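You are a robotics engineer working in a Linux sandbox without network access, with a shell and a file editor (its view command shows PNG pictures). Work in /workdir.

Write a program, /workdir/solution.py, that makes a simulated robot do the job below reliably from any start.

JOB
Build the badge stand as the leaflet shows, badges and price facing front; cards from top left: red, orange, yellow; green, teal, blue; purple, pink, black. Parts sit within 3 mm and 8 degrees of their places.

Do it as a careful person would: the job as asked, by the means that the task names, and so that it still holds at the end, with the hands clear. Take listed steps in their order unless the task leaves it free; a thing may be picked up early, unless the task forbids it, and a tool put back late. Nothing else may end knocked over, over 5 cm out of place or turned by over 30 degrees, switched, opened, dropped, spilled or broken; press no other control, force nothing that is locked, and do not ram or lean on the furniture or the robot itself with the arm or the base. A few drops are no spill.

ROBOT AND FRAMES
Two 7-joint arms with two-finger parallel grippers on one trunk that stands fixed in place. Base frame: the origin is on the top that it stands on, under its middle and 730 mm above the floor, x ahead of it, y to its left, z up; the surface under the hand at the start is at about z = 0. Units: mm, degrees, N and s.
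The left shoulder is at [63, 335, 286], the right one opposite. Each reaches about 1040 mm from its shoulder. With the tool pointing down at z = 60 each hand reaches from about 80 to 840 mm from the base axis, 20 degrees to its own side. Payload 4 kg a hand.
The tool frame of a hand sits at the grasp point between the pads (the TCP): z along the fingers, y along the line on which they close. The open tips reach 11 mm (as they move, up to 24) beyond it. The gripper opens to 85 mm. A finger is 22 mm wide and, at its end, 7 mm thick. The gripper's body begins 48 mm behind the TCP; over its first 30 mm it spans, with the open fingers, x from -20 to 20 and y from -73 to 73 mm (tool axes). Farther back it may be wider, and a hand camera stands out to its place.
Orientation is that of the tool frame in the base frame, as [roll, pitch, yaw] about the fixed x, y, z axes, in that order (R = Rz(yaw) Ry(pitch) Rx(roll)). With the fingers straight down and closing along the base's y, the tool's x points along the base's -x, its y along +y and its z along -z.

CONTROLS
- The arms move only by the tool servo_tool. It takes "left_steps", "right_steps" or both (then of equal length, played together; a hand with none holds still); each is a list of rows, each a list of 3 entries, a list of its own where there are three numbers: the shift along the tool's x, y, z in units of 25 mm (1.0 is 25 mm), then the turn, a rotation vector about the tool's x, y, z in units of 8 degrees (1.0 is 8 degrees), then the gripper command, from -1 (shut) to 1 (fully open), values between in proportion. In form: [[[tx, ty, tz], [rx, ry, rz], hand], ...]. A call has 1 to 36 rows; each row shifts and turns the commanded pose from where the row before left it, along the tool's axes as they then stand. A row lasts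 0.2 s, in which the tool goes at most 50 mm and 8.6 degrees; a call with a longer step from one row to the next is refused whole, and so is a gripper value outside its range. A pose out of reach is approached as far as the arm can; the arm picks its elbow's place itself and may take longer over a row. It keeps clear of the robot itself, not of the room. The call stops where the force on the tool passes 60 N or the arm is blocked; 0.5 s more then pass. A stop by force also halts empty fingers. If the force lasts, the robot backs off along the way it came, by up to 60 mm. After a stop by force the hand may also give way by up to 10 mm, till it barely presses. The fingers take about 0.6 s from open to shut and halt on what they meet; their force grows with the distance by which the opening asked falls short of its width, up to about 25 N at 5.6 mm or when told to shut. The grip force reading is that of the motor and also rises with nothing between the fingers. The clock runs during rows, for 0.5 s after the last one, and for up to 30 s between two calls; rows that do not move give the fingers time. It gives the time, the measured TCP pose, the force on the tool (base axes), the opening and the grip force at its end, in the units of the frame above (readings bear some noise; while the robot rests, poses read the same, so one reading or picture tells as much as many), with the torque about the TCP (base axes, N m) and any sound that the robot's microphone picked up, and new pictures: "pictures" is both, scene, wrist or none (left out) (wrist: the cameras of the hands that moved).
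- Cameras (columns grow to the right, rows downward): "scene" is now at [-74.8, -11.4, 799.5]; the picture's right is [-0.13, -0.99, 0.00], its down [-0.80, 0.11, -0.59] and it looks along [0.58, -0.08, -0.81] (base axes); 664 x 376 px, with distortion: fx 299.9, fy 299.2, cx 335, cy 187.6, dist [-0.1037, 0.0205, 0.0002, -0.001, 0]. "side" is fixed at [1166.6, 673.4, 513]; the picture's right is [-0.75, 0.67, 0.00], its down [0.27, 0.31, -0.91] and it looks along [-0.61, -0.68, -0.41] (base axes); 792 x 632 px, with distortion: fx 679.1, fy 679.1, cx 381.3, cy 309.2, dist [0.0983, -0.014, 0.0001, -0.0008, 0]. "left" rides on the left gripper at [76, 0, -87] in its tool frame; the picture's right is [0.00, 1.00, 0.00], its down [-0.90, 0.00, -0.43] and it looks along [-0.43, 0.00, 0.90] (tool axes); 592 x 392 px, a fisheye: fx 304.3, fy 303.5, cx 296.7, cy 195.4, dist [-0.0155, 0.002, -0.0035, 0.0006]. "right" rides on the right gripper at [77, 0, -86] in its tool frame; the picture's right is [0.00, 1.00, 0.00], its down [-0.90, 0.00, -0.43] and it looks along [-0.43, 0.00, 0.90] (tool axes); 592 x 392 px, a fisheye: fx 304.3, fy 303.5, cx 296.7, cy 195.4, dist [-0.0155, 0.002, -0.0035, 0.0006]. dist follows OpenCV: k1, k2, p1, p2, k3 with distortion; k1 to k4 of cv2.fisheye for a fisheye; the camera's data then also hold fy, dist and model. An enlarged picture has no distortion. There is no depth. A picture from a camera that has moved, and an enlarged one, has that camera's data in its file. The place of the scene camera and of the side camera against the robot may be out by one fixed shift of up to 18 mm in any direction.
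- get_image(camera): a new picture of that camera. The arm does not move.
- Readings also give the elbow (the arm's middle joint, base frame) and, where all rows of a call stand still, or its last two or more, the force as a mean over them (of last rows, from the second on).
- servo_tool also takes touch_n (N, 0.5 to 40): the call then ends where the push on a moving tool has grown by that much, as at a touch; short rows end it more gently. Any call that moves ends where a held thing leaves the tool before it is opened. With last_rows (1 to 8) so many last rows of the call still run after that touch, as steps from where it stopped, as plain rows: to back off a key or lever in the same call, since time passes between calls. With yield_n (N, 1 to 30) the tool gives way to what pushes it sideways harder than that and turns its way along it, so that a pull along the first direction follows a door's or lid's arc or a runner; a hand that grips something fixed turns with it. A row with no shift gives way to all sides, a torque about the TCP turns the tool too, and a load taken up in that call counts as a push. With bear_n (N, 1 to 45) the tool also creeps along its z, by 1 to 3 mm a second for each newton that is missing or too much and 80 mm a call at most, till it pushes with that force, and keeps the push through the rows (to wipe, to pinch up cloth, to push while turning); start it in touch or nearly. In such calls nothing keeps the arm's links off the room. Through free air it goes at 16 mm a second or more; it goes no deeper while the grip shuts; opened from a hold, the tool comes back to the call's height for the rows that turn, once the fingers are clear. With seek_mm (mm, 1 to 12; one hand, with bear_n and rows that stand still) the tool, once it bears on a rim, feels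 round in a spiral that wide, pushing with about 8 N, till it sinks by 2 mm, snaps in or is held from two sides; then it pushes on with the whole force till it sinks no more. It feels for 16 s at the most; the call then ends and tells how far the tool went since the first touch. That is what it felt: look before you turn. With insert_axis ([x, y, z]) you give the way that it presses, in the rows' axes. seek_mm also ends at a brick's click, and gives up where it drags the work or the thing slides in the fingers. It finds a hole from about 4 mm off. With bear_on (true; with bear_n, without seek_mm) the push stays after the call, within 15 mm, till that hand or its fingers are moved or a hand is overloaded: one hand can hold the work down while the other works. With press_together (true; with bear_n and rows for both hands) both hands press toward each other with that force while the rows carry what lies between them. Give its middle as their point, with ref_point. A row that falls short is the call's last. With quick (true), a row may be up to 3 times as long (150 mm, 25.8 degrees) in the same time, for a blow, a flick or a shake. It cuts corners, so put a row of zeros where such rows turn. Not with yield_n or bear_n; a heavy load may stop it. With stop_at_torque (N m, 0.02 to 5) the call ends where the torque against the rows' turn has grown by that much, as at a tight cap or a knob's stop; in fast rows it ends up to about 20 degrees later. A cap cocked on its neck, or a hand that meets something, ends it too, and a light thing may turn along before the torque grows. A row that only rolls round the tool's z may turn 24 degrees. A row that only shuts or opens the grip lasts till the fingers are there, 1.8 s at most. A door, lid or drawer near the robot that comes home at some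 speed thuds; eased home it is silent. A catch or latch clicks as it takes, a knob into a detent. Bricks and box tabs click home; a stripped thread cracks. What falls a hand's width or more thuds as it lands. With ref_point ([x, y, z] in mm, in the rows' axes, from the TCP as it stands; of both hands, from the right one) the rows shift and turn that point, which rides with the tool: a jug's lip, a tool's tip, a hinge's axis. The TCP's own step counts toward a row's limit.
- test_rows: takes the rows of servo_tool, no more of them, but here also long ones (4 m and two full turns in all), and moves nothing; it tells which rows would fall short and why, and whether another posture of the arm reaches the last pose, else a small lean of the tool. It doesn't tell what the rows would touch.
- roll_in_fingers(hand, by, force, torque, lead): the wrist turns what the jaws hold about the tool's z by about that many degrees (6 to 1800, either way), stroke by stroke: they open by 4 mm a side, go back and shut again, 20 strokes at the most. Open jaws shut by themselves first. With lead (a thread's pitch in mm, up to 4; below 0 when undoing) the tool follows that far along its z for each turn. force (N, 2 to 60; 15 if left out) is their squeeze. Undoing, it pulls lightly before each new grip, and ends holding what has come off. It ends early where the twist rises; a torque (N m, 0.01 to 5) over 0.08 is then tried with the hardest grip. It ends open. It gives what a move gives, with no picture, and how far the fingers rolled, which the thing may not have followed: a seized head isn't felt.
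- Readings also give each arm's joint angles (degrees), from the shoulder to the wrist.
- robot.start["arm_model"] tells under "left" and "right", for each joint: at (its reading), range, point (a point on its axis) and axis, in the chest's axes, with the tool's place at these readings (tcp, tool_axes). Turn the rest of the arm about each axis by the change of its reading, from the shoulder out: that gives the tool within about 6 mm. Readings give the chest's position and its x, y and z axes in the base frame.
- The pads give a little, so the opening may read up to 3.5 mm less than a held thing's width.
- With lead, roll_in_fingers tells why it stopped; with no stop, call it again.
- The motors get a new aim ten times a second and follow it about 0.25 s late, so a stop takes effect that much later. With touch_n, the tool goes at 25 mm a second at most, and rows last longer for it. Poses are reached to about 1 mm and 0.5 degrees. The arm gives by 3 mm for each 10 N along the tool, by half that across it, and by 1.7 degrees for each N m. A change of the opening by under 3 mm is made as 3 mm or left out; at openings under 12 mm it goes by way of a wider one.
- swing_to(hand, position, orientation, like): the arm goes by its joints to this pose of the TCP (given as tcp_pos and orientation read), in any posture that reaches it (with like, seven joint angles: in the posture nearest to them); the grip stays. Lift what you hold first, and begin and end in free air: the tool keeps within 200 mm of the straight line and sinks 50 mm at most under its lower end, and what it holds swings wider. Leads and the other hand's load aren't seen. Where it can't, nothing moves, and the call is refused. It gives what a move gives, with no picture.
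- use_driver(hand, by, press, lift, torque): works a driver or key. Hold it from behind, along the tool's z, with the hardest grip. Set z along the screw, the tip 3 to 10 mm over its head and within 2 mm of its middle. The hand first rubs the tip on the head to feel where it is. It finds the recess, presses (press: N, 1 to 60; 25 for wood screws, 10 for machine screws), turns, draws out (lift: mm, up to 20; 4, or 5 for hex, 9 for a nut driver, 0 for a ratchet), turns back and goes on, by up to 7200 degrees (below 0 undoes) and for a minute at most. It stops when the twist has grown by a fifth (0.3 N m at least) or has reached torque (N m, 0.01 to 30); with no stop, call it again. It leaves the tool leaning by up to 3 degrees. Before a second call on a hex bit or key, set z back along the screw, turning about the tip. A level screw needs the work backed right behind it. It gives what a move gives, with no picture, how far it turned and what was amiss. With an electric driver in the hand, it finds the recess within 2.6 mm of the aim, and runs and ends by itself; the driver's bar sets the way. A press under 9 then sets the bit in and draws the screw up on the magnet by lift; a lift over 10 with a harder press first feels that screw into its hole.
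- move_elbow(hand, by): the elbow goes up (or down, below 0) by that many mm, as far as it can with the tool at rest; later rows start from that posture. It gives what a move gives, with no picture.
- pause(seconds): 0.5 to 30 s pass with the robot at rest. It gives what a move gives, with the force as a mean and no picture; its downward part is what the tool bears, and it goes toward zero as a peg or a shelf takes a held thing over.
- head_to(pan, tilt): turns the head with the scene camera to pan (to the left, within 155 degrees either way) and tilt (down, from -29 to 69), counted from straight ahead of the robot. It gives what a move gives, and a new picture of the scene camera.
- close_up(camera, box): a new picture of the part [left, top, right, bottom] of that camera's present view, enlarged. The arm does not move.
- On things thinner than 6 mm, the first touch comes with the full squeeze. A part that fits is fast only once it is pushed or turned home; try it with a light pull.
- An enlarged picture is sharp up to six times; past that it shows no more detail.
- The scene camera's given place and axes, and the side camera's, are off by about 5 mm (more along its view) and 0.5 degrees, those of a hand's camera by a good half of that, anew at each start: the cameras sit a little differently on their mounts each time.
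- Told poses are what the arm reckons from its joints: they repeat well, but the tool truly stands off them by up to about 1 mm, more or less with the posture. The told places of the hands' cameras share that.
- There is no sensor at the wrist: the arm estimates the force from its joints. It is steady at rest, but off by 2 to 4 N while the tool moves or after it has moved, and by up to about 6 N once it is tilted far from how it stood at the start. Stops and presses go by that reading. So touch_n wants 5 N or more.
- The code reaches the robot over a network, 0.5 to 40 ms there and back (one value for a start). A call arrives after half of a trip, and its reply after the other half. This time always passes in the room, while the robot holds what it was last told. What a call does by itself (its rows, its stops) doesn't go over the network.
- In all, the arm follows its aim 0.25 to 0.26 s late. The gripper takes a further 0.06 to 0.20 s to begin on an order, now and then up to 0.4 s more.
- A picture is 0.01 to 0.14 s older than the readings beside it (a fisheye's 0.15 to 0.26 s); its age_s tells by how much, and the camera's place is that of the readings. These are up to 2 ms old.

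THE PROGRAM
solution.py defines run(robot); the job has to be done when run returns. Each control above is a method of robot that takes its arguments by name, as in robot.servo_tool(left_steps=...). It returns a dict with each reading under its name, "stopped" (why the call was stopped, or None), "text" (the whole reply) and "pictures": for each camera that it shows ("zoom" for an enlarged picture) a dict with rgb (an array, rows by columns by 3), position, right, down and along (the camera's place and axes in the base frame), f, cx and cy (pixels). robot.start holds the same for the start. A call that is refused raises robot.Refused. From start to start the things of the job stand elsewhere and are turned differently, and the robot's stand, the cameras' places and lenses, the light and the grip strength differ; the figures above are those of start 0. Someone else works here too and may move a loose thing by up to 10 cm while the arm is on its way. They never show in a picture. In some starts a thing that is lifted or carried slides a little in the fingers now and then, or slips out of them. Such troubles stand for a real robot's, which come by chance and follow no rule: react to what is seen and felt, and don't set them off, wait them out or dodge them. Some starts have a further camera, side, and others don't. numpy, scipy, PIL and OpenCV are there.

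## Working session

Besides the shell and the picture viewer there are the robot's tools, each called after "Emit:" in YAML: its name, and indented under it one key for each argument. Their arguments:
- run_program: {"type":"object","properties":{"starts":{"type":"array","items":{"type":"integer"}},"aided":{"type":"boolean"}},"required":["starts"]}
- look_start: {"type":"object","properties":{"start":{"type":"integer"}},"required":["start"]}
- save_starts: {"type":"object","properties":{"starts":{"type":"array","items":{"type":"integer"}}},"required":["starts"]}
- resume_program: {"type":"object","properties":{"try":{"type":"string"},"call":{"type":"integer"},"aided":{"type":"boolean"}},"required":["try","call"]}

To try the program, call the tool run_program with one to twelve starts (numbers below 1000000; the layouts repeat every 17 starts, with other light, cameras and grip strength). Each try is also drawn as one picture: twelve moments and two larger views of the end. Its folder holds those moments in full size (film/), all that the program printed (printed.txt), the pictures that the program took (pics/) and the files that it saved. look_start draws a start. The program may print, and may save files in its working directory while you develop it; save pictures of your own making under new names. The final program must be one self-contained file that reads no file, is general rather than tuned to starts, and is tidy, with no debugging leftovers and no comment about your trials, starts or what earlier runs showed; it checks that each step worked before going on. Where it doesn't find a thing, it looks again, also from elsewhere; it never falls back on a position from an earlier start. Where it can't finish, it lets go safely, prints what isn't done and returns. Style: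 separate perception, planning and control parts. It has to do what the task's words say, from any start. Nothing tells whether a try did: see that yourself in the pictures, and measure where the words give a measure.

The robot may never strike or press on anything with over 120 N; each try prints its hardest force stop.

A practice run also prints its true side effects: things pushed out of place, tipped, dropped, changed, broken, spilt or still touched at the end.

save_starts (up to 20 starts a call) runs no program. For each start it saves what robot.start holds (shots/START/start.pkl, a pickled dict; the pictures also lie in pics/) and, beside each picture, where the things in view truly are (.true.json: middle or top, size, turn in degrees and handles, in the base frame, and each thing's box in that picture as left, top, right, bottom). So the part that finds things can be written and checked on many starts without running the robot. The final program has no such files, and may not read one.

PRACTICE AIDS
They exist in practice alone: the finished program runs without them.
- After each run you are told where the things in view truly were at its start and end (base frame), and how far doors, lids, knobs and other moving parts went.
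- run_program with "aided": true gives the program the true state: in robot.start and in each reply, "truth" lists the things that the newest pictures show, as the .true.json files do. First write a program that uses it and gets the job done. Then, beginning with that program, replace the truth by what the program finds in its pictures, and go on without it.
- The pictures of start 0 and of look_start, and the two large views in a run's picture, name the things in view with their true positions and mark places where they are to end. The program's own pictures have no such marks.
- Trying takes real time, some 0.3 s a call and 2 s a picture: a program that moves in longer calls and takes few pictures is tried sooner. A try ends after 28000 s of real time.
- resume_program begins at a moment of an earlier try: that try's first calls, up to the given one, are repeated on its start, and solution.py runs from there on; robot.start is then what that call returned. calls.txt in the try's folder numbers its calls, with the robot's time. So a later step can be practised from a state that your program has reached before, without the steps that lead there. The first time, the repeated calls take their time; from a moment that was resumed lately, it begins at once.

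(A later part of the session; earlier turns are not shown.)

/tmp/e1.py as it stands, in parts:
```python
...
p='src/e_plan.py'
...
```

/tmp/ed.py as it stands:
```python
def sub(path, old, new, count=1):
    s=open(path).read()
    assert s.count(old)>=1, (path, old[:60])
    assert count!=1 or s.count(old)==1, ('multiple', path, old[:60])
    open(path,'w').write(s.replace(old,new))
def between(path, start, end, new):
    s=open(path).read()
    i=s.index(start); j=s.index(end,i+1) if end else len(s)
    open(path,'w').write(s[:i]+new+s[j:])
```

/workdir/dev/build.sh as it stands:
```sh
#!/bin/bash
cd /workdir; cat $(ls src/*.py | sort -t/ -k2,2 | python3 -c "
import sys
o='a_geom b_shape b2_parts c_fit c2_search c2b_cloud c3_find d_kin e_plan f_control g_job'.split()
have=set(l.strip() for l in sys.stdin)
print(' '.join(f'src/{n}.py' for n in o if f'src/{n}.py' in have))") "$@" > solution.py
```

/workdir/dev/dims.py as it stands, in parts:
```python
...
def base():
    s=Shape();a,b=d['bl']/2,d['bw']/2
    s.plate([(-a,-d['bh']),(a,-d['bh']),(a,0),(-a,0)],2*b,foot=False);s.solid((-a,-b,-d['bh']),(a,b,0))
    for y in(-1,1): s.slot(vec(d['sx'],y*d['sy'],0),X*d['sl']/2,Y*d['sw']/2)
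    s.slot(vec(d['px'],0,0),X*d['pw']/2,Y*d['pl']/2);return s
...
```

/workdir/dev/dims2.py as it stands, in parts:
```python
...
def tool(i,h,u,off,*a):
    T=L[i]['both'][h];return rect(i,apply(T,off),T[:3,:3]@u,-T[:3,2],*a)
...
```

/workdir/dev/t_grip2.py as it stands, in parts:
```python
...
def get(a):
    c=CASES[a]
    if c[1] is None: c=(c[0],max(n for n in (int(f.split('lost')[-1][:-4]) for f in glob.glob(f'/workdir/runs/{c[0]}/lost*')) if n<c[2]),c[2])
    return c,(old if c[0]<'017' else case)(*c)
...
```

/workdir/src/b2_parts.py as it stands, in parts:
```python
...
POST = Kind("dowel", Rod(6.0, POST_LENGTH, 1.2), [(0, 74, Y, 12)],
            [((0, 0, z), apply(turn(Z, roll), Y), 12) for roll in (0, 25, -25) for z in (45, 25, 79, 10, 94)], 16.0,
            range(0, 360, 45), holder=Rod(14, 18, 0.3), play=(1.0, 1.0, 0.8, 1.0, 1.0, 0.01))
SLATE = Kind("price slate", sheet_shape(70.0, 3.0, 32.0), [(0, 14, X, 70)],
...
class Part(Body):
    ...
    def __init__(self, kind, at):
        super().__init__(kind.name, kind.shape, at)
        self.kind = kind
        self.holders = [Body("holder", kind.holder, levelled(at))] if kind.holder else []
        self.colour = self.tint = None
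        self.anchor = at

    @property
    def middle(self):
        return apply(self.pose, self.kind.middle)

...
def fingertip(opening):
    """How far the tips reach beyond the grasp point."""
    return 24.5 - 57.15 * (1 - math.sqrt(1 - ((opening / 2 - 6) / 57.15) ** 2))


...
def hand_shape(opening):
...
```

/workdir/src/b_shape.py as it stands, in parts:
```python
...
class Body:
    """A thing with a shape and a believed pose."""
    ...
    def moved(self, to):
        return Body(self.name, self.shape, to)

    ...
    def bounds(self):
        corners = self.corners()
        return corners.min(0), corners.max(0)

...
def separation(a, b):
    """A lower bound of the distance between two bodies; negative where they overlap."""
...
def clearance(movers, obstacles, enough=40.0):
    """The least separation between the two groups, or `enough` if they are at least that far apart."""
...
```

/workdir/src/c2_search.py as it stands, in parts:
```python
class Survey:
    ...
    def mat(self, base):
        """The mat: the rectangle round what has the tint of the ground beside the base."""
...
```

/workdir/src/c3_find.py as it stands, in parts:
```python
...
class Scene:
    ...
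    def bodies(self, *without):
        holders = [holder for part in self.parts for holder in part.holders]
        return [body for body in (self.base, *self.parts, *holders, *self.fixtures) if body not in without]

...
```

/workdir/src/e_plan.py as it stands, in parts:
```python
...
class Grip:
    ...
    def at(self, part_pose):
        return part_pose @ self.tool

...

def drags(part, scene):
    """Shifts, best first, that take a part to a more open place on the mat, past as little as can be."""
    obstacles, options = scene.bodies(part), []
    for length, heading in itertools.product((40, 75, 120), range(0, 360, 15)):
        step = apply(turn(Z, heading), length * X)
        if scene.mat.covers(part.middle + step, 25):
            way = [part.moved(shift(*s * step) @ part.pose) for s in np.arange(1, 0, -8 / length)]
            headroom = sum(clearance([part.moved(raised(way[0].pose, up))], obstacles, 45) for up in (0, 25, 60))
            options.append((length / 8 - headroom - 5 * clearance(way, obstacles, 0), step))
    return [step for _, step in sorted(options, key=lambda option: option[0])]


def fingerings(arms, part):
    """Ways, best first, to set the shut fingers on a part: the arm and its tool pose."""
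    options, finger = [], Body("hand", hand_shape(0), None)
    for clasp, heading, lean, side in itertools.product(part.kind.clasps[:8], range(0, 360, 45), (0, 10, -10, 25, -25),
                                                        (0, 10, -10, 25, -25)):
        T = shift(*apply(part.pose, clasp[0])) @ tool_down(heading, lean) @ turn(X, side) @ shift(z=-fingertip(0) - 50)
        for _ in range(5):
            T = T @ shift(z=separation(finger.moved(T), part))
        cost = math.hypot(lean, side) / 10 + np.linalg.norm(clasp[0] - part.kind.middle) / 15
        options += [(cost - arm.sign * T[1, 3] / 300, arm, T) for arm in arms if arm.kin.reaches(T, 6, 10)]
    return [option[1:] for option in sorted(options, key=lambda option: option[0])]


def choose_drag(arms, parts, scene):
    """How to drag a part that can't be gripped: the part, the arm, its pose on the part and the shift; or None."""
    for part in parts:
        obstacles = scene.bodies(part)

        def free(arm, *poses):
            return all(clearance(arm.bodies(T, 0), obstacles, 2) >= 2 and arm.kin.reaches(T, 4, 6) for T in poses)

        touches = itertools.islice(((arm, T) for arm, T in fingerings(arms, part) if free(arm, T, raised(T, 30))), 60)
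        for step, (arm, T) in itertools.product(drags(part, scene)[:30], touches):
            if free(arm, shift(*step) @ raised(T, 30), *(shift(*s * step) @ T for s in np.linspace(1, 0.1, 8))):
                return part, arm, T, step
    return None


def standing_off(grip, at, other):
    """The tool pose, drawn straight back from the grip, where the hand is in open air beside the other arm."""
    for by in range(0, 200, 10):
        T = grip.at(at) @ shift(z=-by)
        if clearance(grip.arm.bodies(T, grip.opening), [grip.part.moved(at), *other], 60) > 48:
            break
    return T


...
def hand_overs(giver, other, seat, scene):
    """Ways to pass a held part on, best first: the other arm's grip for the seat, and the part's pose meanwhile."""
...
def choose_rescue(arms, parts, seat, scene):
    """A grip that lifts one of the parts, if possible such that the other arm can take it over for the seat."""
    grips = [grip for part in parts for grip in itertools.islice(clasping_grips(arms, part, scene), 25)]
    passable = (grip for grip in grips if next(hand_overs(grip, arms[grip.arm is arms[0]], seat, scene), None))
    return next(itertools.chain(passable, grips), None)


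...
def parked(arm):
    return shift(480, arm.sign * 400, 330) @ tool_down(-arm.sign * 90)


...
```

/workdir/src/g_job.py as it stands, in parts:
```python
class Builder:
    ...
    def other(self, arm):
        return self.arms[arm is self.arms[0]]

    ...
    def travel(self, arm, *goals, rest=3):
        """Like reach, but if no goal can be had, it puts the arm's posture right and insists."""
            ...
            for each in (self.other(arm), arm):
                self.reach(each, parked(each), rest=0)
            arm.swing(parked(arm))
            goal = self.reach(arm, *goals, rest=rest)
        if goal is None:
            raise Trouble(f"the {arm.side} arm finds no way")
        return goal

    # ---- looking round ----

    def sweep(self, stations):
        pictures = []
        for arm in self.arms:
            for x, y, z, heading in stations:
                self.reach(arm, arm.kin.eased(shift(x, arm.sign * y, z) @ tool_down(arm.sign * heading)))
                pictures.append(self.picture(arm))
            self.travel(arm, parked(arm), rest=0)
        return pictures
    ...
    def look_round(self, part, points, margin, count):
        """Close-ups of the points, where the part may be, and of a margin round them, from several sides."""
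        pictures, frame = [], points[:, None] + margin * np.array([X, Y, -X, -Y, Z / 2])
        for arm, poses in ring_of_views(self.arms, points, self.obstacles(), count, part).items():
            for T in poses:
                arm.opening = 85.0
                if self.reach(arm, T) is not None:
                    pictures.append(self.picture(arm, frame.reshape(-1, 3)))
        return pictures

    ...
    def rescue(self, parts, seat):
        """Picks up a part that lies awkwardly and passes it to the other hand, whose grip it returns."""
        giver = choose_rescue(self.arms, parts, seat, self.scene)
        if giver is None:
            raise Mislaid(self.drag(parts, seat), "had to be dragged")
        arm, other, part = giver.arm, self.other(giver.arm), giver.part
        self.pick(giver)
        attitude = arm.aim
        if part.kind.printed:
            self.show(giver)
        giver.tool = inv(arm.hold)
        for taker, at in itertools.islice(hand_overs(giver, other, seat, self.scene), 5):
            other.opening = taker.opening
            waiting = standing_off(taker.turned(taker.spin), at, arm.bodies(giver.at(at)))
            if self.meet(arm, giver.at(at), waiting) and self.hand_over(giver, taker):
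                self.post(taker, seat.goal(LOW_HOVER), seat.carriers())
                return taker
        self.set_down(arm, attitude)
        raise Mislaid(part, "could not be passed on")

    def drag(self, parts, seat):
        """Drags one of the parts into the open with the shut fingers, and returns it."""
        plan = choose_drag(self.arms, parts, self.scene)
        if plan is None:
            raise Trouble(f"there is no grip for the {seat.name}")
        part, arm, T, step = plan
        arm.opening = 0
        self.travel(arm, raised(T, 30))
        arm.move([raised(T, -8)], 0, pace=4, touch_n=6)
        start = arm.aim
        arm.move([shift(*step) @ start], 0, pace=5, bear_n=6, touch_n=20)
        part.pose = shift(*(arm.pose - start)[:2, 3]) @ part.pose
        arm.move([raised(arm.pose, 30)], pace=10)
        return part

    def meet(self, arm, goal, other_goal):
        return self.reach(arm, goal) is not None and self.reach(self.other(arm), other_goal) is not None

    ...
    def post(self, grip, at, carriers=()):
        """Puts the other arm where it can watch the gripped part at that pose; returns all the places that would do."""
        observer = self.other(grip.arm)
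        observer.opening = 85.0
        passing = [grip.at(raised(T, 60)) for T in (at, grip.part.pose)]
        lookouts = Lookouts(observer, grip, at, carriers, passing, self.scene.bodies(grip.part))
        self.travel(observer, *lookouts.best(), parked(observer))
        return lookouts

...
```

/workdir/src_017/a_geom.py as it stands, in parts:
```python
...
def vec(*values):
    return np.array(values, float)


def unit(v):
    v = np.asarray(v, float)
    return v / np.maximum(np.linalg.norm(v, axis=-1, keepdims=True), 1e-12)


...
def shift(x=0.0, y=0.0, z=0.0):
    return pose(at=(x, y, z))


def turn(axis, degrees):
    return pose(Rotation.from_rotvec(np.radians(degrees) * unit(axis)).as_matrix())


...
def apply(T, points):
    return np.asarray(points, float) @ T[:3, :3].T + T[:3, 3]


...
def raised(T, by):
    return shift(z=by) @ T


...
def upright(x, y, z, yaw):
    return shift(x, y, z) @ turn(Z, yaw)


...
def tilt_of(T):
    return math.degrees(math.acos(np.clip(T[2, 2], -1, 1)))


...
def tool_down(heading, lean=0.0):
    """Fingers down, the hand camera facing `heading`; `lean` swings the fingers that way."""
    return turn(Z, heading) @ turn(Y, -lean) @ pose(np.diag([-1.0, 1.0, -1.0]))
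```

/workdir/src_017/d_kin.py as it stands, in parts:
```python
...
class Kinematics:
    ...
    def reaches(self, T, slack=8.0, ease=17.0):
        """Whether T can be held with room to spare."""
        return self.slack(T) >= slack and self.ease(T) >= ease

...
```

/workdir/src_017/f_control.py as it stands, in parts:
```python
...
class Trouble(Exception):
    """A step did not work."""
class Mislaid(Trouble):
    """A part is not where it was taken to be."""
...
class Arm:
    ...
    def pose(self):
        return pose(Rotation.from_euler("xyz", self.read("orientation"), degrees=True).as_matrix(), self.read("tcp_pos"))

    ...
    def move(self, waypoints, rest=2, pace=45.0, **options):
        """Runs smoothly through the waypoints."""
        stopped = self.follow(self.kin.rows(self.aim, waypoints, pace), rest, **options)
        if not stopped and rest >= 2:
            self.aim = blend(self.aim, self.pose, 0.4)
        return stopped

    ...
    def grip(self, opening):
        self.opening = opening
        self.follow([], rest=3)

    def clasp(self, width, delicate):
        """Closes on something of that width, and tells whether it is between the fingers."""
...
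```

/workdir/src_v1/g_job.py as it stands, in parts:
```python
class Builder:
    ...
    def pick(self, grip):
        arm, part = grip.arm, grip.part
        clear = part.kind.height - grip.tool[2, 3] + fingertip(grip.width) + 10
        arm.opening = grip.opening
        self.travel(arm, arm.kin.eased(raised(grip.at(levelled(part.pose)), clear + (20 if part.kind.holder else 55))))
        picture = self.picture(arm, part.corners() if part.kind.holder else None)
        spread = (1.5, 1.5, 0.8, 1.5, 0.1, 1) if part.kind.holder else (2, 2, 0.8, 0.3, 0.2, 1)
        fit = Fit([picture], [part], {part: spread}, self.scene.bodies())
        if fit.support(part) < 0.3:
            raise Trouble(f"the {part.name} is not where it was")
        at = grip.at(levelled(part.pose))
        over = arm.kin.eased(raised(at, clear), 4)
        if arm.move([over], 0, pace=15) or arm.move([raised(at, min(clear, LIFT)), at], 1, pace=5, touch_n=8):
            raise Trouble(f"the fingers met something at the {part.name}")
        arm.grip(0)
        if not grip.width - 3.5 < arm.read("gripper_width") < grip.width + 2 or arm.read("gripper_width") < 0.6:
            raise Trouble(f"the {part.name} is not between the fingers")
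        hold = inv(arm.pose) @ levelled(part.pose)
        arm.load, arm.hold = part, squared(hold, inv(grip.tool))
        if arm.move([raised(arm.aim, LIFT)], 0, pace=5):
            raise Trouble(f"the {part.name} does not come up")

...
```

View /tmp/m.png

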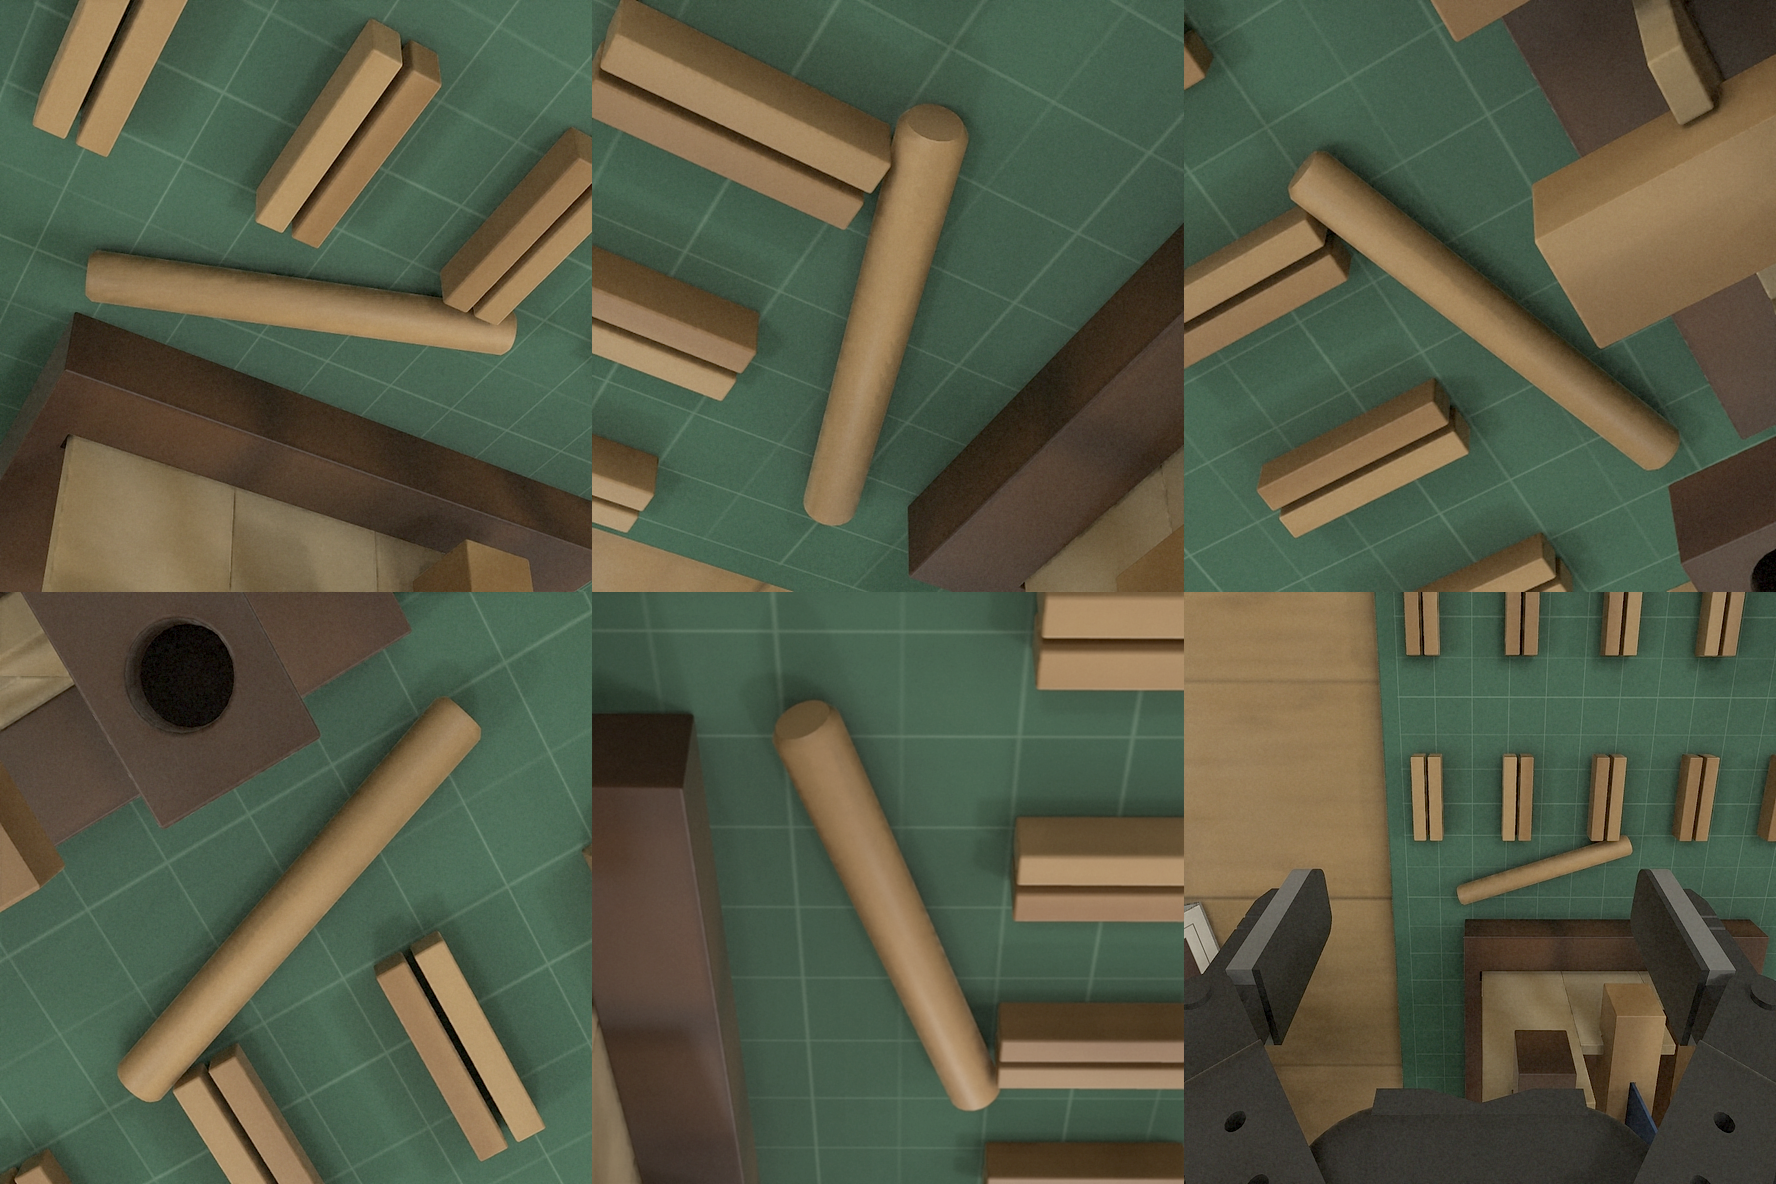

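```bash
cd /workdir; cat dev/snap.py | head -30; grep -n "JAW_ROOM\|^LIFT\|^LOW_HOVER\|^HIGH_HOVER" src/*.py | head; cat > /tmp/x1.py <<'E'
import sys;sys.path.insert(0,'/workdir/dev')
from t_grip2 import *
c,(B,S,p,seat)=get(3)
obs=S.bodies(p)
print([(b.name,b.bounds()[0].round(),b.bounds()[1].round()) for b in S.fixtures], S.mat.bounds())
res=[]
for z,roll,ang,way in itertools.product((5,10,25,45,60,79,94,99),range(-40,41,10),np.arange(0,360,7.5),(1,-1)):
    axis=apply(turn(Z,roll),Y);along=apply(turn(axis,ang),Z)
    frame=pose(np.array([np.cross(way*axis,along),way*axis,along]).T,(0,0,z))
    T=p.pose@frame
    if T[2,2]>-0.4: continue
    for depth in (4,2):
        T2=T@shift(z=depth-fingertip(12))
        for arm in B.arms:
            if not arm.kin.reaches(T2,6,6): continue
            bs=arm.bodies(T2,16)
            cl=[(clearance(bs,[o]),o.name) for o in obs+S.ground[:1]]
            res.append((min(cl),z,roll,ang,way,depth,arm.side,round(180-tilt_of(T2))))
res.sort(key=lambda r:-r[0][0])
for r in res[:15]: print(r)
E
python3 /tmp/x1.py
```

```text
import sys,time;sys.path.insert(0,'/workdir/dev');from rec import *
def builder(f):
    st=pickle.load(open('/workdir/runs/'+f+'.pkl','rb'))
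    class R: start=st['start']
    B=Builder(R());B.arms[0].readings.update(st['readings']);B.scene=scene_of(st['scene']);B.steps=leaflet_steps(B.scene.base)
    for p,q in zip(B.scene.parts,st['scene']['parts']): p.anchor=q[5]
    for x,i in zip(B.seats,st['seats']): x.part=None if i is None else B.scene.parts[i]
    for a,(aim,op,m) in zip(B.arms,st['arms']): a.aim,a.opening,a.mount.pose=aim,op,m
    return B,st
src/d_kin.py:5:LIFT = 22.0
src/d_kin.py:7:HIGH_HOVER = 12.0
src/d_kin.py:8:LOW_HOVER = 4.0
src/d_kin.py:14:JAW_ROOM = (7.5, 5.5, 4.0)
src/e_plan.py:88:        self.opening = width + 2 * JAW_ROOM[0]
src/e_plan.py:113:            for opening in (self.width + 2 * room for room in JAW_ROOM):
[('leaflet', array([ 168., -292.,    2.]), array([394., 147., 264.]))] (array([ 436.26, -352.25,    0.  ]), array([764.5, 383.1,   9. ]))
((np.float64(-0.909875941484465), 'drilled rail'), 60, -20, np.float64(90.0), -1, 2, 'left', 20)
((np.float64(-1.4819085960915084), 'mat'), 60, -20, np.float64(97.5), -1, 2, 'left', 21)
((np.float64(-1.5634019098604268), 'mat'), 5, -20, np.float64(82.5), 1, 2, 'right', 21)
((np.float64(-1.5634019098604268), 'mat'), 5, -20, np.float64(82.5), -1, 2, 'right', 21)
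((np.float64(-2.0510207250452623), 'mat'), 60, -20, np.float64(90.0), -1, 4, 'left', 20)
((np.float64(-2.2666327866922984), 'base'), 5, -10, np.float64(67.5), 1, 2, 'right', 25)
((np.float64(-2.2666327866922984), 'base'), 5, -10, np.float64(67.5), -1, 2, 'right', 25)
((np.float64(-2.333408204906412), 'mat'), 60, -30, np.float64(90.0), 1, 2, 'left', 30)
((np.float64(-2.333408204906412), 'mat'), 60, -30, np.float64(90.0), -1, 2, 'left', 30)
((np.float64(-2.3707910367353264), 'mat'), 25, -30, np.float64(90.0), 1, 2, 'left', 30)
((np.float64(-2.3707910367353264), 'mat'), 25, -30, np.float64(90.0), -1, 2, 'left', 30)
((np.float64(-2.386812250376302), 'mat'), 10, -30, np.float64(90.0), 1, 2, 'left', 30)
((np.float64(-2.386812250376302), 'mat'), 10, -30, np.float64(90.0), -1, 2, 'left', 30)
((np.float64(-2.3921526549232865), 'mat'), 5, -30, np.float64(90.0), 1, 2, 'left', 30)
((np.float64(-2.3921526549232865), 'mat'), 5, -30, np.float64(90.0), -1, 2, 'left', 30)
```

```bash
cd /workdir; cat > /tmp/ed1.py <<'E'
import sys;sys.path.insert(0,'/workdir/dev');from ed import *
between('src/e_plan.py','def fingerings(arms, part):','def standing_off(','''def fingerings(arms, part, points, way, headings):
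    """Ways, best first, for the shut fingers to meet a part as they come along that way: the arm and its tool pose."""
    options, finger = [], Body("hand", hand_shape(0), None)
    for point, heading, lean, side in itertools.product(points, headings, *[(0, 10, -10, 25, -25)] * 2):
        T = shift(*point) @ tool_down(heading, lean) @ turn(X, side) @ shift(z=-fingertip(0))
        T = shift(*-160 * way) @ raised(T, point[2] - finger.moved(T).bounds()[0][2])
        for _ in range(6):
            T = shift(*way * (separation(finger.moved(T), part) - 3)) @ T
        cost = math.hypot(lean, side) / 10 + np.linalg.norm(point - part.middle) / 15
        options += [(cost - arm.sign * T[1, 3] / 300, arm, T) for arm in arms if arm.kin.reaches(T, 6, 10)]
    return [option[1:] for option in sorted(options, key=lambda option: option[0])]


def choose_shove(arms, parts, scene):
    """How to shift a part that can't be gripped: the part, the arm, where it sets down its fingers, and its step.

    They push the part from behind; on the smooth base they may also drag it by its top.
    """
    for part in parts:
        obstacles, low = scene.bodies(part), part.bounds()[0][2]
        tops = []
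        if low > scene.base.bounds()[1][2] - 2:
            points = [apply(part.pose, clasp[0]) for clasp in part.kind.clasps[:8]]
            tops = fingerings(arms, part, points, -Z, range(0, 360, 45))[:150]
        for step in shoves(part, scene)[:40]:
            headings = math.degrees(math.atan2(step[1], step[0])) + np.arange(0, 360, 90)
            behind = fingerings(arms, part, [vec(*part.middle[:2], low)], unit(step), headings)
            for arm, T in [(arm, raised(T, 3)) for arm, T in behind] + tops:
                way = [shift(*s * step) @ raised(T, up) for s, up in ((0, 30), (1, 30), *((s / 8, 0) for s in range(9)))]
                if all(clearance(arm.bodies(at, 0), obstacles, 2) >= 2 and arm.kin.reaches(at, 4, 6) for at in way):
                    return part, arm, T, step
    return None


''')
sub('src/e_plan.py','def drags(part, scene):','def shoves(part, scene):')
sub('src/g_job.py','raise Mislaid(self.drag(parts, seat), "had to be dragged")','raise Mislaid(self.shove(parts, seat), "had to be shifted")')
sub('src/g_job.py','''    def drag(self, parts, seat):
        """Drags one of the parts into the open with the shut fingers, and returns it."""
        plan = choose_drag(''','''    def shove(self, parts, seat):
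        """Shifts one of the parts into the open with the shut fingers, and returns it."""
        plan = choose_shove(''')
sub('dev/t_grip2.py','choose_drag','choose_shove')
E
cat dev/ed.py; python3 /tmp/ed1.py; sed -n '/^def choose_shove/,/^def meetings/p' src/e_plan.py | tail -14; dev/build.sh; cat dev/rec.py | head -20; python3 dev/t_grip2.py 3 6 10 11
```

```text
def sub(path, old, new, count=1):
    s=open(path).read()
    assert s.count(old)>=1, (path, old[:60])
    assert count!=1 or s.count(old)==1, ('multiple', path, old[:60])
    open(path,'w').write(s.replace(old,new))
def between(path, start, end, new):
    s=open(path).read()
    i=s.index(start); j=s.index(end,i+1) if end else len(s)
    open(path,'w').write(s[:i]+new+s[j:])
                    return part, arm, T, step
    return None


def standing_off(grip, at, other):
    """The tool pose, drawn straight back from the grip, where the hand is in open air beside the other arm."""
    for by in range(0, 200, 10):
        T = grip.at(at) @ shift(z=-by)
        if clearance(grip.arm.bodies(T, grip.opening), [grip.part.moved(at), *other], 60) > 48:
            break
    return T


def meetings(giver, taker, obstacles):
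import pickle,sys,glob,numpy as np
sys.path.insert(0,'/workdir/dev');from refit import *
def scene_of(st):
    K={k.name:k for k in KIT};S=Scene.__new__(Scene);S.base=Part(BASE,st['base']);S.mistaken=[];S.parts=[]
    S.mat=boxed('mat',*st['mat']);S.ground=[S.mat,Body('table',block((-200,-1000,-40),(1200,1000,0)),np.eye(4))]
    S.fixtures=[Part(LEAFLET,T) for T in st['fixtures']]
    for k,n,T,hs,tint,por in st['parts']:
        p=Part(K[k],T);p.name,p.tint=n,tint;p.colour=None if tint is None else tint*vec(185,170,145)
        for h,H in zip(p.holders,hs): h.pose=H
        S.parts.append(p)
    return S
def load_rec(f):
    st=pickle.load(open(f,'rb'));S=scene_of(st['scene']);pics=[]
    for p in st['pics']:
        q=Picture(p['data'],Body('m',None,p['mount']),[boxed('screen',b,T) for b,T in p['screens']]);q.stance.pose=p['stance'];pics.append(q)
    return S,S.parts[st['part']],pics,st
def recs(run): return sorted(glob.glob(f'/workdir/runs/{run}/rec*.pkl'),key=lambda f:int(f.split('rec')[-1][:-4]))
3 ('017_start54', 726, 741) dowel [528. 176.  16.] direct None 0.3s 4.8s
  drag ('left', array([595.2 , 175.78,  36.8 ]), array([ 0.,  0., -1.]), array([-40.,   0.,   0.])) 1s
   then 12
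6 ('017_start51', 685, 701) price slate [629.  30.  31.] direct None 0.0s 3.0s
  drag ('left', array([632.91,  30.08,  61.05]), array([-0.17,  0.  , -0.98]), array([ 60.  , 103.92,   0.  ])) 12s
   then 32
10 ('013_start16', 0, 5) red card [580. 173.  24.] direct None 0.0s 5.4s
  drag ('left', array([630.32, 159.73,  36.55]), array([ 0.,  0., -1.]), array([-38.64,  10.35,   0.  ])) 3s
   then None
11 ('016_start40', 0, 0) cheek [795. 130.   1.] direct None 0.0s 0.1s
  drag ('left', array([843.31, 101.94,  14.91]), array([ 0.37, -0.21, -0.91]), array([-64.95,  37.5 ,   0.  ])) 2s
   then None
```

```bash
cd /workdir; cat > /tmp/ed1.py <<'E'
import sys;sys.path.insert(0,'/workdir/dev');from ed import *
between('src/e_plan.py','def choose_shove(','def standing_off(','''def shoves(arms, part, scene):
    """Ways, best first, to shift a part: the arm, where it sets its shut fingers down, its step, and whether it drags.

    The fingers push the part from behind; on the smooth base they may also drag it by its top.
    """
    obstacles, low, tops = scene.bodies(part), part.bounds()[0][2], []
    if low > scene.base.bounds()[1][2] - 2:
        points = [apply(part.pose, clasp[0]) for clasp in part.kind.clasps[:8]]
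        tops = [(arm, T, True) for arm, T in fingerings(arms, part, points, -Z, range(0, 360, 45))[:150]]
    for step in openings(part, scene)[:40]:
        headings = math.degrees(math.atan2(step[1], step[0])) + np.arange(0, 360, 90)
        behind = fingerings(arms, part, [vec(*part.middle[:2], low)], unit(step), headings)
        for arm, T, drags in [(arm, raised(T, 3), False) for arm, T in behind] + tops:
            way = [raised(T, 30), *(shift(*s * step) @ T for s in np.linspace(0, 1, 9)), shift(*step) @ raised(T, 30)]
            if all(clearance(arm.bodies(at, 0), obstacles, 2) >= 2 and arm.kin.reaches(at, 4, 6) for at in way):
                yield arm, T, step, drags
                break


''')
sub('src/e_plan.py','def shoves(part, scene):','def openings(part, scene):')
between('src/g_job.py','    def shove(self, parts, seat):','    def meet(','''    def shove(self, part):
        """Shifts the part into the open with the shut fingers, each time in another way; tells whether it could try."""
        for arm, T, step, drags in itertools.islice(shoves(self.arms, part, self.scene), part.shoved, None):
            part.shoved += 1
            arm.opening = 0
            self.travel(arm, raised(T, 30))
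            arm.move([raised(T, -9)], 0, pace=4, touch_n=6)
            start = arm.aim
            arm.move([shift(*step) @ start], 0, pace=5, touch_n=20, **({"bear_n": 6} if drags else {}))
            part.pose = shift(*(arm.pose - start)[:2, 3]) @ part.pose
            arm.move([shift(*3 * (Z - unit(step))) @ arm.pose, raised(arm.pose, 30)], pace=10)
            return True
        return False

''')
sub('src/g_job.py','''            raise Mislaid(self.shove(parts, seat), "had to be shifted")
''','''            for part in filter(self.shove, parts):
                raise Mislaid(part, "had to be shifted")
            raise Trouble(f"there is no grip for the {seat.name}")
''')
sub('src/b2_parts.py','''        self.anchor = at

    @property
    def middle''','''        self.anchor = at
        self.shoved = 0

    @property
    def middle''')
sub('dev/t_grip2.py','r=choose_shove(B.arms,[p],S);r=r and r[1:];','r=next(shoves(B.arms,p,S),None);')
E
python3 /tmp/ed1.py; cat dev/resume.py; dev/build.sh dev/trace.py dev/resume.py; python3 dev/t_grip2.py 3
```

```text
def _resume(robot):
    import glob
    t=robot.start['t']
    sts=[_pickle.load(open(f,'rb')) for f in glob.glob('/workdir/runs/%s_*/lost*.pkl'%RESUME_RUN)]
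    st=min(sts,key=lambda s:abs(s['readings']['t']-t)+np.abs(np.array(s['readings']['left_tcp_pos'])-robot.start['left_tcp_pos']).sum())
    b=_restore(robot,st);part,seat=b.scene.parts[st['lost'][0]],b.seats[st['lost'][1]]
    try:
        b.find_again(part,seat);seat.take(part);b.fill(seat)
    except Trouble as e: print(e)
    b.stand_clear();print('seated' if seat.part else 'NOT seated')
_run=_resume
RESUME_RUN='017'
3 ('017_start54', 726, 741) dowel [528. 176.  16.] direct None 0.3s 4.6s
  drag ('left', array([595.2 , 175.78,  36.8 ]), array([ 0.,  0., -1.]), array([-40.,   0.,   0.])) 1s
   then 12
```

Emit:
resume_program:
  try: "017_start54"
  call: 726
  aided: true

```text
start 54: the program ran to its end; ended at 1999 s after 89 calls; force stops 0; side effects: none; picture: runs/020_start54/film.png
truly, at the start (base frame, mm): stepped cheek middle [725.0, -45.0, 57.0], turned 90.0 degrees; stepped cheek middle [725.0, 125.0, 57.0], turned 90.0 degrees; plain rail middle [575.0, -157.0, 20.0], turned 180.0 degrees; plain rail middle [575.0, -267.0, 20.0], turned 180.0 degrees; drilled rail middle [575.0, -212.0, 20.0], turned 180.0 degrees; dowel post middle [725.0, 255.0, 61.0], turned 90.0 degrees; dowel post middle [725.0, 325.0, 61.0], turned 90.0 degrees; header sign middle [575.0, -322.0, 30.0], turned 180.0 degrees; price slate middle [660.0, 320.0, 25.0], turned 90.0 degrees; red badge card middle [563.0, 220.0, 44.0], turned 90.0 degrees; orange badge card middle [663.0, 220.0, 44.0], turned 90.0 degrees; yellow badge card middle [463.0, 320.0, 44.0], turned 90.0 degrees; green badge card middle [613.0, 220.0, 44.0], turned 90.0 degrees; teal badge card middle [513.0, 220.0, 44.0], turned 90.0 degrees; blue badge card middle [513.0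, 320.0, 44.0], turned 90.0 degrees; purple badge card middle [463.0, 220.0, 44.0], turned 90.0 degrees
truly, at the end (base frame, mm): stepped cheek middle [561.0, 113.0, 66.0], turned 180.0 degrees; stepped cheek middle [560.0, -83.0, 66.0], turned 180.0 degrees; plain rail middle [606.0, 15.0, 53.0], turned -90.0 degrees; plain rail middle [560.0, 15.0, 83.0], turned -90.0 degrees; drilled rail middle [514.0, 15.0, 113.0], turned -90.0 degrees; dowel post middle [514.0, -99.0, 160.0], turned 89.0 degrees; dowel post middle [610.0, 184.0, 15.0], turned -90.0 degrees; header sign middle [575.0, -322.0, 30.0], turned 180.0 degrees; price slate middle [660.0, 320.0, 25.0], turned 90.0 degrees; red badge card middle [519.0, -47.0, 148.0], turned 90.0 degrees; orange badge card middle [520.0, 16.0, 148.0], turned 90.0 degrees; yellow badge card middle [520.0, 77.0, 148.0], turned 90.0 degrees; green badge card middle [565.0, -47.0, 118.0], turned 90.0 degrees; teal badge card middle [565.0, 14.0, 118.0], turned 90.0 degrees; blue badge card middle [566.0, 76.0, 118.0], turned 90.0 degrees; purple badge card middle [611.0, -47.0, 88.0], turned 90.0 degrees
the dowel had to be shifted; looking for it
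the dowel had to be shifted; looking for it
the dowel is not to be seen
NOT seated
```

```bash
cd /workdir; cut -c1-230 runs/020_start54/trace.txt | grep -v "ELBOW\|out of reach"; ls runs/020_start54/pics | grep png | sort -n | tr '\n' ' '
```

```text
[726 t=1662]  LOOKING for dowel [542.37 125.11 209.38] lost726
[745 t=1714]    plausible 7 -7/0.24 -52/0.14 -9/0.32 -0/0.00 -16/0.26 -9/0.30 -2/0.00 -1/0.00
[745 t=1714]    plausible 7 (145, 0.89, [527.0, 176.0, 16.0]) (145, 0.89, [527.0, 176.0, 16.0]) (145, 0.89, [527.0, 176.0, 16.0]) 121/0.81 144/0.89 145/0.89 122/0.82 67/0.42 145/0.89 145/0.89 115/0.79 106/0.75 -32/0.28 94/0.70 24/
[761 t=1770]    plausible 5 (113, 0.9, [527.0, 176.0, 15.0]) 113/0.90
[761 t=1770]   wayup True [527.33 175.59  15.35] y [-0.32  0.95  0.  ] z [0.95 0.32 0.  ]
[761 t=1770]  FOUND dowel [527.33 175.59  15.35] x [ 0.  0. -1.] z [0.95 0.32 0.  ] TRUE dowel post [526.0, 175.0, 15.0] yaw -71.0 tilt 90 z [7.0, 23.0]
[761 t=1770] SEAT right dowel
[761 t=1770]  RESCUE
[766 t=1796]   call left stop: stopped in row 10 (left hand): the force on the tool changed pos [594.3 176.   32.8] F [-2.3  1.3 -0.5] w 0.0
[768 t=1800] TROUBLE in rescue Mislaid the dowel had to be shifted
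[768 t=1800]  LOOKING for dowel [438.99 156.07  15.28] lost768
[787 t=1844]    plausible 7 -62/0.21 -64/0.19 -3/0.32 -3/0.22 -5/0.28 -2/0.36 -0/0.00 -2/0.27
[787 t=1844]    plausible 7 (139, 0.88, [519.0, 189.0, 16.0]) (139, 0.88, [519.0, 189.0, 16.0]) (135, 0.88, [519.0, 189.0, 16.0]) 139/0.88 118/0.81 132/0.85 51/0.39 72/0.60 76/0.52 135/0.88 14/0.44 52/0.57 43/0.45 78/0.65 23/0.43
[801 t=1897]    plausible 5 (103, 0.9, [519.0, 189.0, 15.0]) 103/0.90
[801 t=1897]   wayup True [518.82 189.35  15.36] y [ 0.  1. -0.] z [ 1. -0.  0.]
[801 t=1897]  FOUND dowel [518.82 189.35  15.36] x [ 0. -0. -1.] z [ 1. -0.  0.] TRUE dowel post [518.0, 189.0, 15.0] yaw -90.0 tilt 90 z [7.0, 23.0]
[801 t=1897]  RESCUE
[801 t=1897]   NOREACH left 1
[806 t=1924]   SWING left [-10.  16.   0.  83.   0.  81. -81.] [ -9.  16.   0.  83.   0.  81. -81.]
[808 t=1932]   call left stop: stopped in row 10 (left hand): the force on the tool changed pos [465.2 170.8  35.2] F [-0.2 -0.2 -0.5] w 0.0
[810 t=1936] TROUBLE in rescue Mislaid the dowel had to be shifted
[810 t=1936]  LOOKING for dowel [502.32 209.37  15.29] lost810
[810 t=1936]   NOREACH left 1
[810 t=1936]   NOREACH left 1
[810 t=1936]   NOREACH left 1
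[810 t=1936]   NOREACH left 1
[810 t=1936]   NOREACH left 1
[810 t=1936]   NOREACH left 1
[810 t=1936]   NOREACH right 1
[810 t=1936]   NOREACH left 1
[810 t=1936]   NOREACH left 1
[810 t=1936]   NOREACH left 1
[810 t=1936]   NOREACH left 1
[810 t=1936]   NOREACH left 1
[810 t=1936]   NOREACH left 1
[810 t=1936]   NOREACH right 1
[810 t=1936]   NOREACH left 1
[810 t=1936]   NOREACH left 1
[810 t=1936]   NOREACH left 1
[810 t=1936]   NOREACH left 1
[810 t=1936]   NOREACH left 1
[810 t=1936]   NOREACH left 1
[810 t=1936]   NOREACH right 1
[810 t=1936]   NOREACH left 1
[810 t=1936]   NOREACH left 1
[810 t=1936]   NOREACH left 1
[810 t=1936]   NOREACH left 1
[810 t=1936]   NOREACH left 1
[810 t=1936]   NOREACH left 1
[813 t=1972]   NOREACH left 1
[813 t=1972]   NOREACH left 1
[813 t=1972]   NOREACH left 1
[813 t=1972]   NOREACH left 1
[813 t=1972]   NOREACH left 1
[813 t=1972]   NOREACH left 1
[813 t=1972]   NOREACH left 1
[813 t=1972]   NOREACH left 1
[813 t=1972]   NOREACH left 1
[813 t=1972]   NOREACH left 1
[813 t=1972]   NOREACH left 1
[813 t=1972]   NOREACH left 1
[813 t=1972]   NOREACH left 1
[813 t=1972]   NOREACH right 1
[813 t=1972] TROUBLE in find_again Trouble the dowel is not to be seen
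[813 t=1972] TROUBLE in fill Trouble the dowel is not to be seen
[813 t=1972]   NOREACH left 1
[815 t=1999] END real 413 cpu 97
786_zoom.png 788_zoom.png 790_zoom.png 792_zoom.png 794_zoom.png 796_zoom.png 802_zoom.png 806_zoom.png 808_zoom.png 810_zoom.png 813_zoom.png 819_zoom.png 828_zoom.png 830_zoom.png 832_zoom.png 834_zoom.png 836_zoom.png 844_zoom.png 846_zoom.png 850_zoom.png 852_zoom.png 854_zoom.png 856_zoom.png 860_zoom.png 873_zoom.png 
```

```bash
cd /workdir; cat > /tmp/ed1.py <<'E'
import sys;sys.path.insert(0,'/workdir/dev');from ed import *
sub('src/g_job.py','''    # ---- looking round ----
''','''    def spread(self, arm):
        """Opens an empty hand wide, out of its camera's way; a spot that is too tight for that is left first."""
        if clearance(arm.bodies(arm.aim, 85), self.obstacles()) < 8:
            self.travel(arm, parked(arm), rest=0)
        arm.opening = 85.0

    # ---- looking round ----
''')
sub('src/g_job.py','''            for T in poses:
                arm.opening = 85.0
''','''            self.spread(arm)
            for T in poses:
''')
sub('src/g_job.py','''        observer.opening = 85.0
''','''        self.spread(observer)
''')
sub('src/g_job.py','''            arm.opening = 0
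            self.travel(arm, raised(T, 30))''','''            arm.grip(0)
            self.travel(arm, raised(T, 30))''')
sub('src/b2_parts.py','''for roll in (0, 25, -25) for z in (45, 25, 79, 10, 94)], 16.0,
            range''','''for roll in (0, 13, -13, 25, -25)
             for z in (45, 33, 21, 9, 58, 71, 83, 95)], 16.0,
            range''')
E
python3 /tmp/ed1.py; dev/build.sh; cat > /tmp/x1.py <<'E'
import sys;sys.path.insert(0,'/workdir/dev')
from t_grip2 import *
c,(B,S,p,seat)=get(3)
rng=np.random.default_rng(0)
cases=[(519,189,0),(610,184,0),(527,175.6,18.6)]
for x,y,yaw in cases:
    p.pose=upright(x,y,15.2,yaw)@turn(Y,90)@shift(z=-52);t=time.time()
    g=choose_rescue(B.arms,[p],seat,S)
    print(x,y,yaw,g and (g.tool[:3,3].round(),round(180-tilt_of(g.at(p.pose))),g.opening,bool(next(hand_overs(g,B.other(g.arm),seat,S),None))),f'{time.time()-t:.0f}s')
    if not g:
        for a,T,step,d in itertools.islice(shoves(B.arms,p,S),3): print('   ',a.side,T[:3,3].round(),T[:3,2].round(2),step.round())
E
python3 /tmp/x1.py
```

```text
519 189 0 (array([-22.,   0.,  15.]), 15, 27.0, True) 8s
610 184 0 None 6s
    left [680. 180.  39.] [-0.17  0.17 -0.97] [-40.   0.   0.]
    left [676. 166.  36.] [ 0.  0. -1.] [-39.  10.   0.]
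    left [545. 171.  39.] [-0.12 -0.21 -0.97] [39. 10.  0.]
527 175.6 18.6 None 5s
    left [595. 176.  36.] [ 0.  0. -1.] [-40.   0.   0.]
    left [461. 180.  38.] [-0.   -0.17 -0.98] [40.  0.  0.]
    right [479. 189.  37.] [ 0.41 -0.11 -0.91] [ 39. -10.   0.]
```

```bash
cd /workdir; cat > /tmp/x1.py <<'E'
import sys;sys.path.insert(0,'/workdir/dev')
from t_grip2 import *
c,(B,S,p,seat)=get(3)
p.pose=upright(610,184,15.2,0)@turn(Y,90)@shift(z=-52)
obs=S.bodies(p)
print([(h.pose[:3,3].round().tolist()) for q in S.parts for h in q.holders])
arm=B.arms[0]
for x in (635,641,653):
  for hd in (0,180):
    T=shift(x,184,15.2+fingertip(12)-4)@tool_down(hd)
    print(x,hd,arm.kin.reaches(T,6,6),sorted((round(clearance(arm.bodies(T,20),[o]),1),o.name) for o in obs+S.ground)[:3])
E
python3 /tmp/x1.py; cat src/d_kin.py
```

```text
[[726.0, -45.0, 8.0], [725.0, 124.0, 8.0], [726.0, 325.0, 9.0], [726.0, 255.0, 9.0], [560.0, 220.0, 9.0], [510.0, 220.0, 9.0], [463.0, 220.0, 9.0], [610.0, 320.0, 9.0], [511.0, 321.0, 9.0], [610.0, 220.0, 9.0], [659.0, 219.0, 9.0], [461.0, 320.0, 9.0], [560.0, 320.0, 9.0], [660.0, 320.0, 9.0]]
635 0 False [(np.float64(2.3), 'mat'), (np.float64(2.7), 'plain rail'), (np.float64(5.3), 'holder')]
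635 180 True [(np.float64(2.3), 'mat'), (np.float64(2.7), 'plain rail'), (np.float64(5.3), 'holder')]
641 0 False [(np.float64(-0.7), 'holder'), (np.float64(2.3), 'mat'), (np.float64(3.0), 'plain rail')]
641 180 True [(np.float64(-0.7), 'holder'), (np.float64(2.3), 'mat'), (np.float64(3.0), 'plain rail')]
653 0 False [(np.float64(-5.1), 'holder'), (np.float64(2.3), 'mat'), (np.float64(11.3), 'table')]
653 180 True [(np.float64(-5.1), 'holder'), (np.float64(2.3), 'mat'), (np.float64(11.3), 'table')]
# ============================================================================
# Planning: postures, paths, grips and viewpoints.
# ============================================================================

LIFT = 22.0
OPEN_AIR = 310.0
HIGH_HOVER = 12.0
LOW_HOVER = 4.0
FIRM_DOUBT = (0.8, 0.4, 0.8, 0.3, 0.6, 0.3)
HOLD_DOUBT = (2.0, 0.5, 2.0, 0.4, 2.0, 0.4)
STANDING_DOUBT = (1.5, 1.5, 0.8, 1.5, 0.1, 1.0)
LYING_DOUBT = (2.0, 2.0, 0.8, 0.3, 0.3, 0.6)
SLID_DOUBT = (3.0, 0.6, 3.0, 0.5, 5.0, 0.5)
JAW_ROOM = (7.5, 5.5, 4.0)
SEATED_MM = 2.5
SEATED_DEGREES = 6.0


class Kinematics:
    """One arm's reach, and its joint angles when the elbow stands over the line from shoulder to wrist."""

    def __init__(self, start, hand):
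        model = start["arm_model"][hand]
        chest = pose(np.array(start["chest axes"], float).T, start["chest position"])
        points = apply(chest, [*model["point"], model["tcp"]])
        self.shoulder, elbow, wrist, tip = points[1::2]
        self.upper = np.linalg.norm(elbow - self.shoulder)
        self.span = self.upper + np.linalg.norm(wrist - elbow)
        self.wrist_back = np.linalg.norm(tip - wrist)
        self.spin_sign = np.sign(np.dot(model["axis"][6], tip - wrist))
        self.signs = vec(np.sign(model["axis"][0][2]), 1, 1, 1, self.spin_sign, 1, self.spin_sign)

    def wrist(self, T):
        return T[:3, 3] - self.wrist_back * T[:3, 2]

    def slack(self, T):
        """How much farther the arm could stretch."""
        return self.span - np.linalg.norm(self.wrist(T) - self.shoulder)

    def elbow(self, T):
        line = self.wrist(T) - self.shoulder
        length = min(np.linalg.norm(line), self.span)
        along = (length ** 2 + self.upper ** 2 - (self.span - self.upper) ** 2) / (2 * length)
        up = unit(np.cross(np.cross(line, Z), line))
        return self.shoulder + along * unit(line) + math.sqrt(max(self.upper ** 2 - along ** 2, 0)) * up

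    def eased(self, T, slack=15.0):
        """T, with the wrist swung about the fingers toward the shoulder as far as it takes to reach it."""
        for _ in range(45):
            if self.slack(T) >= slack:
                break
            T = pose(turn(np.cross(-T[:3, 2], self.shoulder - T[:3, 3]), 1)[:3, :3] @ T[:3, :3], T[:3, 3])
        return T

    def posture(self, T):
        wrist, elbow = self.wrist(T), self.elbow(T)
        bearing = math.degrees(math.atan2(wrist[1] - self.shoulder[1], wrist[0] - self.shoulder[0]))
        links = apply(turn(Z, -bearing), [elbow - self.shoulder, wrist - elbow])
        upper, fore = np.degrees(np.arctan2(links[:, 0], links[:, 2]))
        R = turn(Y, -fore) @ turn(Z, -bearing) @ T
        hand = np.degrees(np.arctan2([R[1, 2], math.hypot(*R[:2, 2]), -R[2, 1]], [R[0, 2], R[2, 2], R[2, 0]]))
        return self.signs * vec(bearing, upper, 0, (fore - upper) % 360, *hand)

    def ease(self, T):
        """A measure, in degrees, of how far the joints are from their ends, a straight wrist and an upright arm."""
        _, lift, _, bend, roll, flex, spin = self.posture(T)
        return min(2 * min(lift, flex - 14, 117 - flex), 145 - bend, 135 - abs(roll), (175 - abs(spin)) / 2)

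    def reaches(self, T, slack=8.0, ease=17.0):
        """Whether T can be held with room to spare."""
        return self.slack(T) >= slack and self.ease(T) >= ease

    def line(self, A, B):
        """The way from A to B as a function of 0 to 1, turning the wrist the way its joint allows."""
        spin = self.spin_sign * (self.posture(B)[6] - self.posture(A)[6]) if gap(A, B)[1] > 30 else 0.0
        step = untwist(inv(A) @ B @ turn(Z, -spin))
        whirl = np.linalg.norm(step[3:] + spin * Z) + 0.2 * min(np.linalg.norm(step[3:]), abs(spin))
        return (lambda s: A @ twist(step * s) @ turn(Z, spin * s)), np.linalg.norm(step[:3]), whirl

    def rows(self, start, waypoints, pace):
        """Poses one row apart through the waypoints, starting and ending each stretch gently."""
        poses = []
        for A, B in zip([start] + waypoints, waypoints):
            way, length, whirl = self.line(A, B)
            effort = max(length / pace, whirl / 7.5)
            speeds = np.ones(max(1, math.ceil(effort)))
            if length > 30 and pace > 20 or whirl > 12:
                speeds = np.concatenate([[0.4], np.ones(max(1, math.ceil(effort - 0.7))), [0.3]])
            poses += [way(s) for s in np.cumsum(speeds) / speeds.sum()]
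        return poses


def look_pose(target, distance, heading, dip, above=8.0):
    """The tool pose whose camera sees the target from that far, `dip` below level and `above` its middle."""
    T = tool_down(heading, 90 - dip - 25.5 + above)
    sight = apply(turn(Z, heading) @ turn(Y, dip), X)
    return shift(*(np.asarray(target, float) - distance * sight - T[:3, :3] @ CAMERA_MOUNT[:3, 3])) @ T
```

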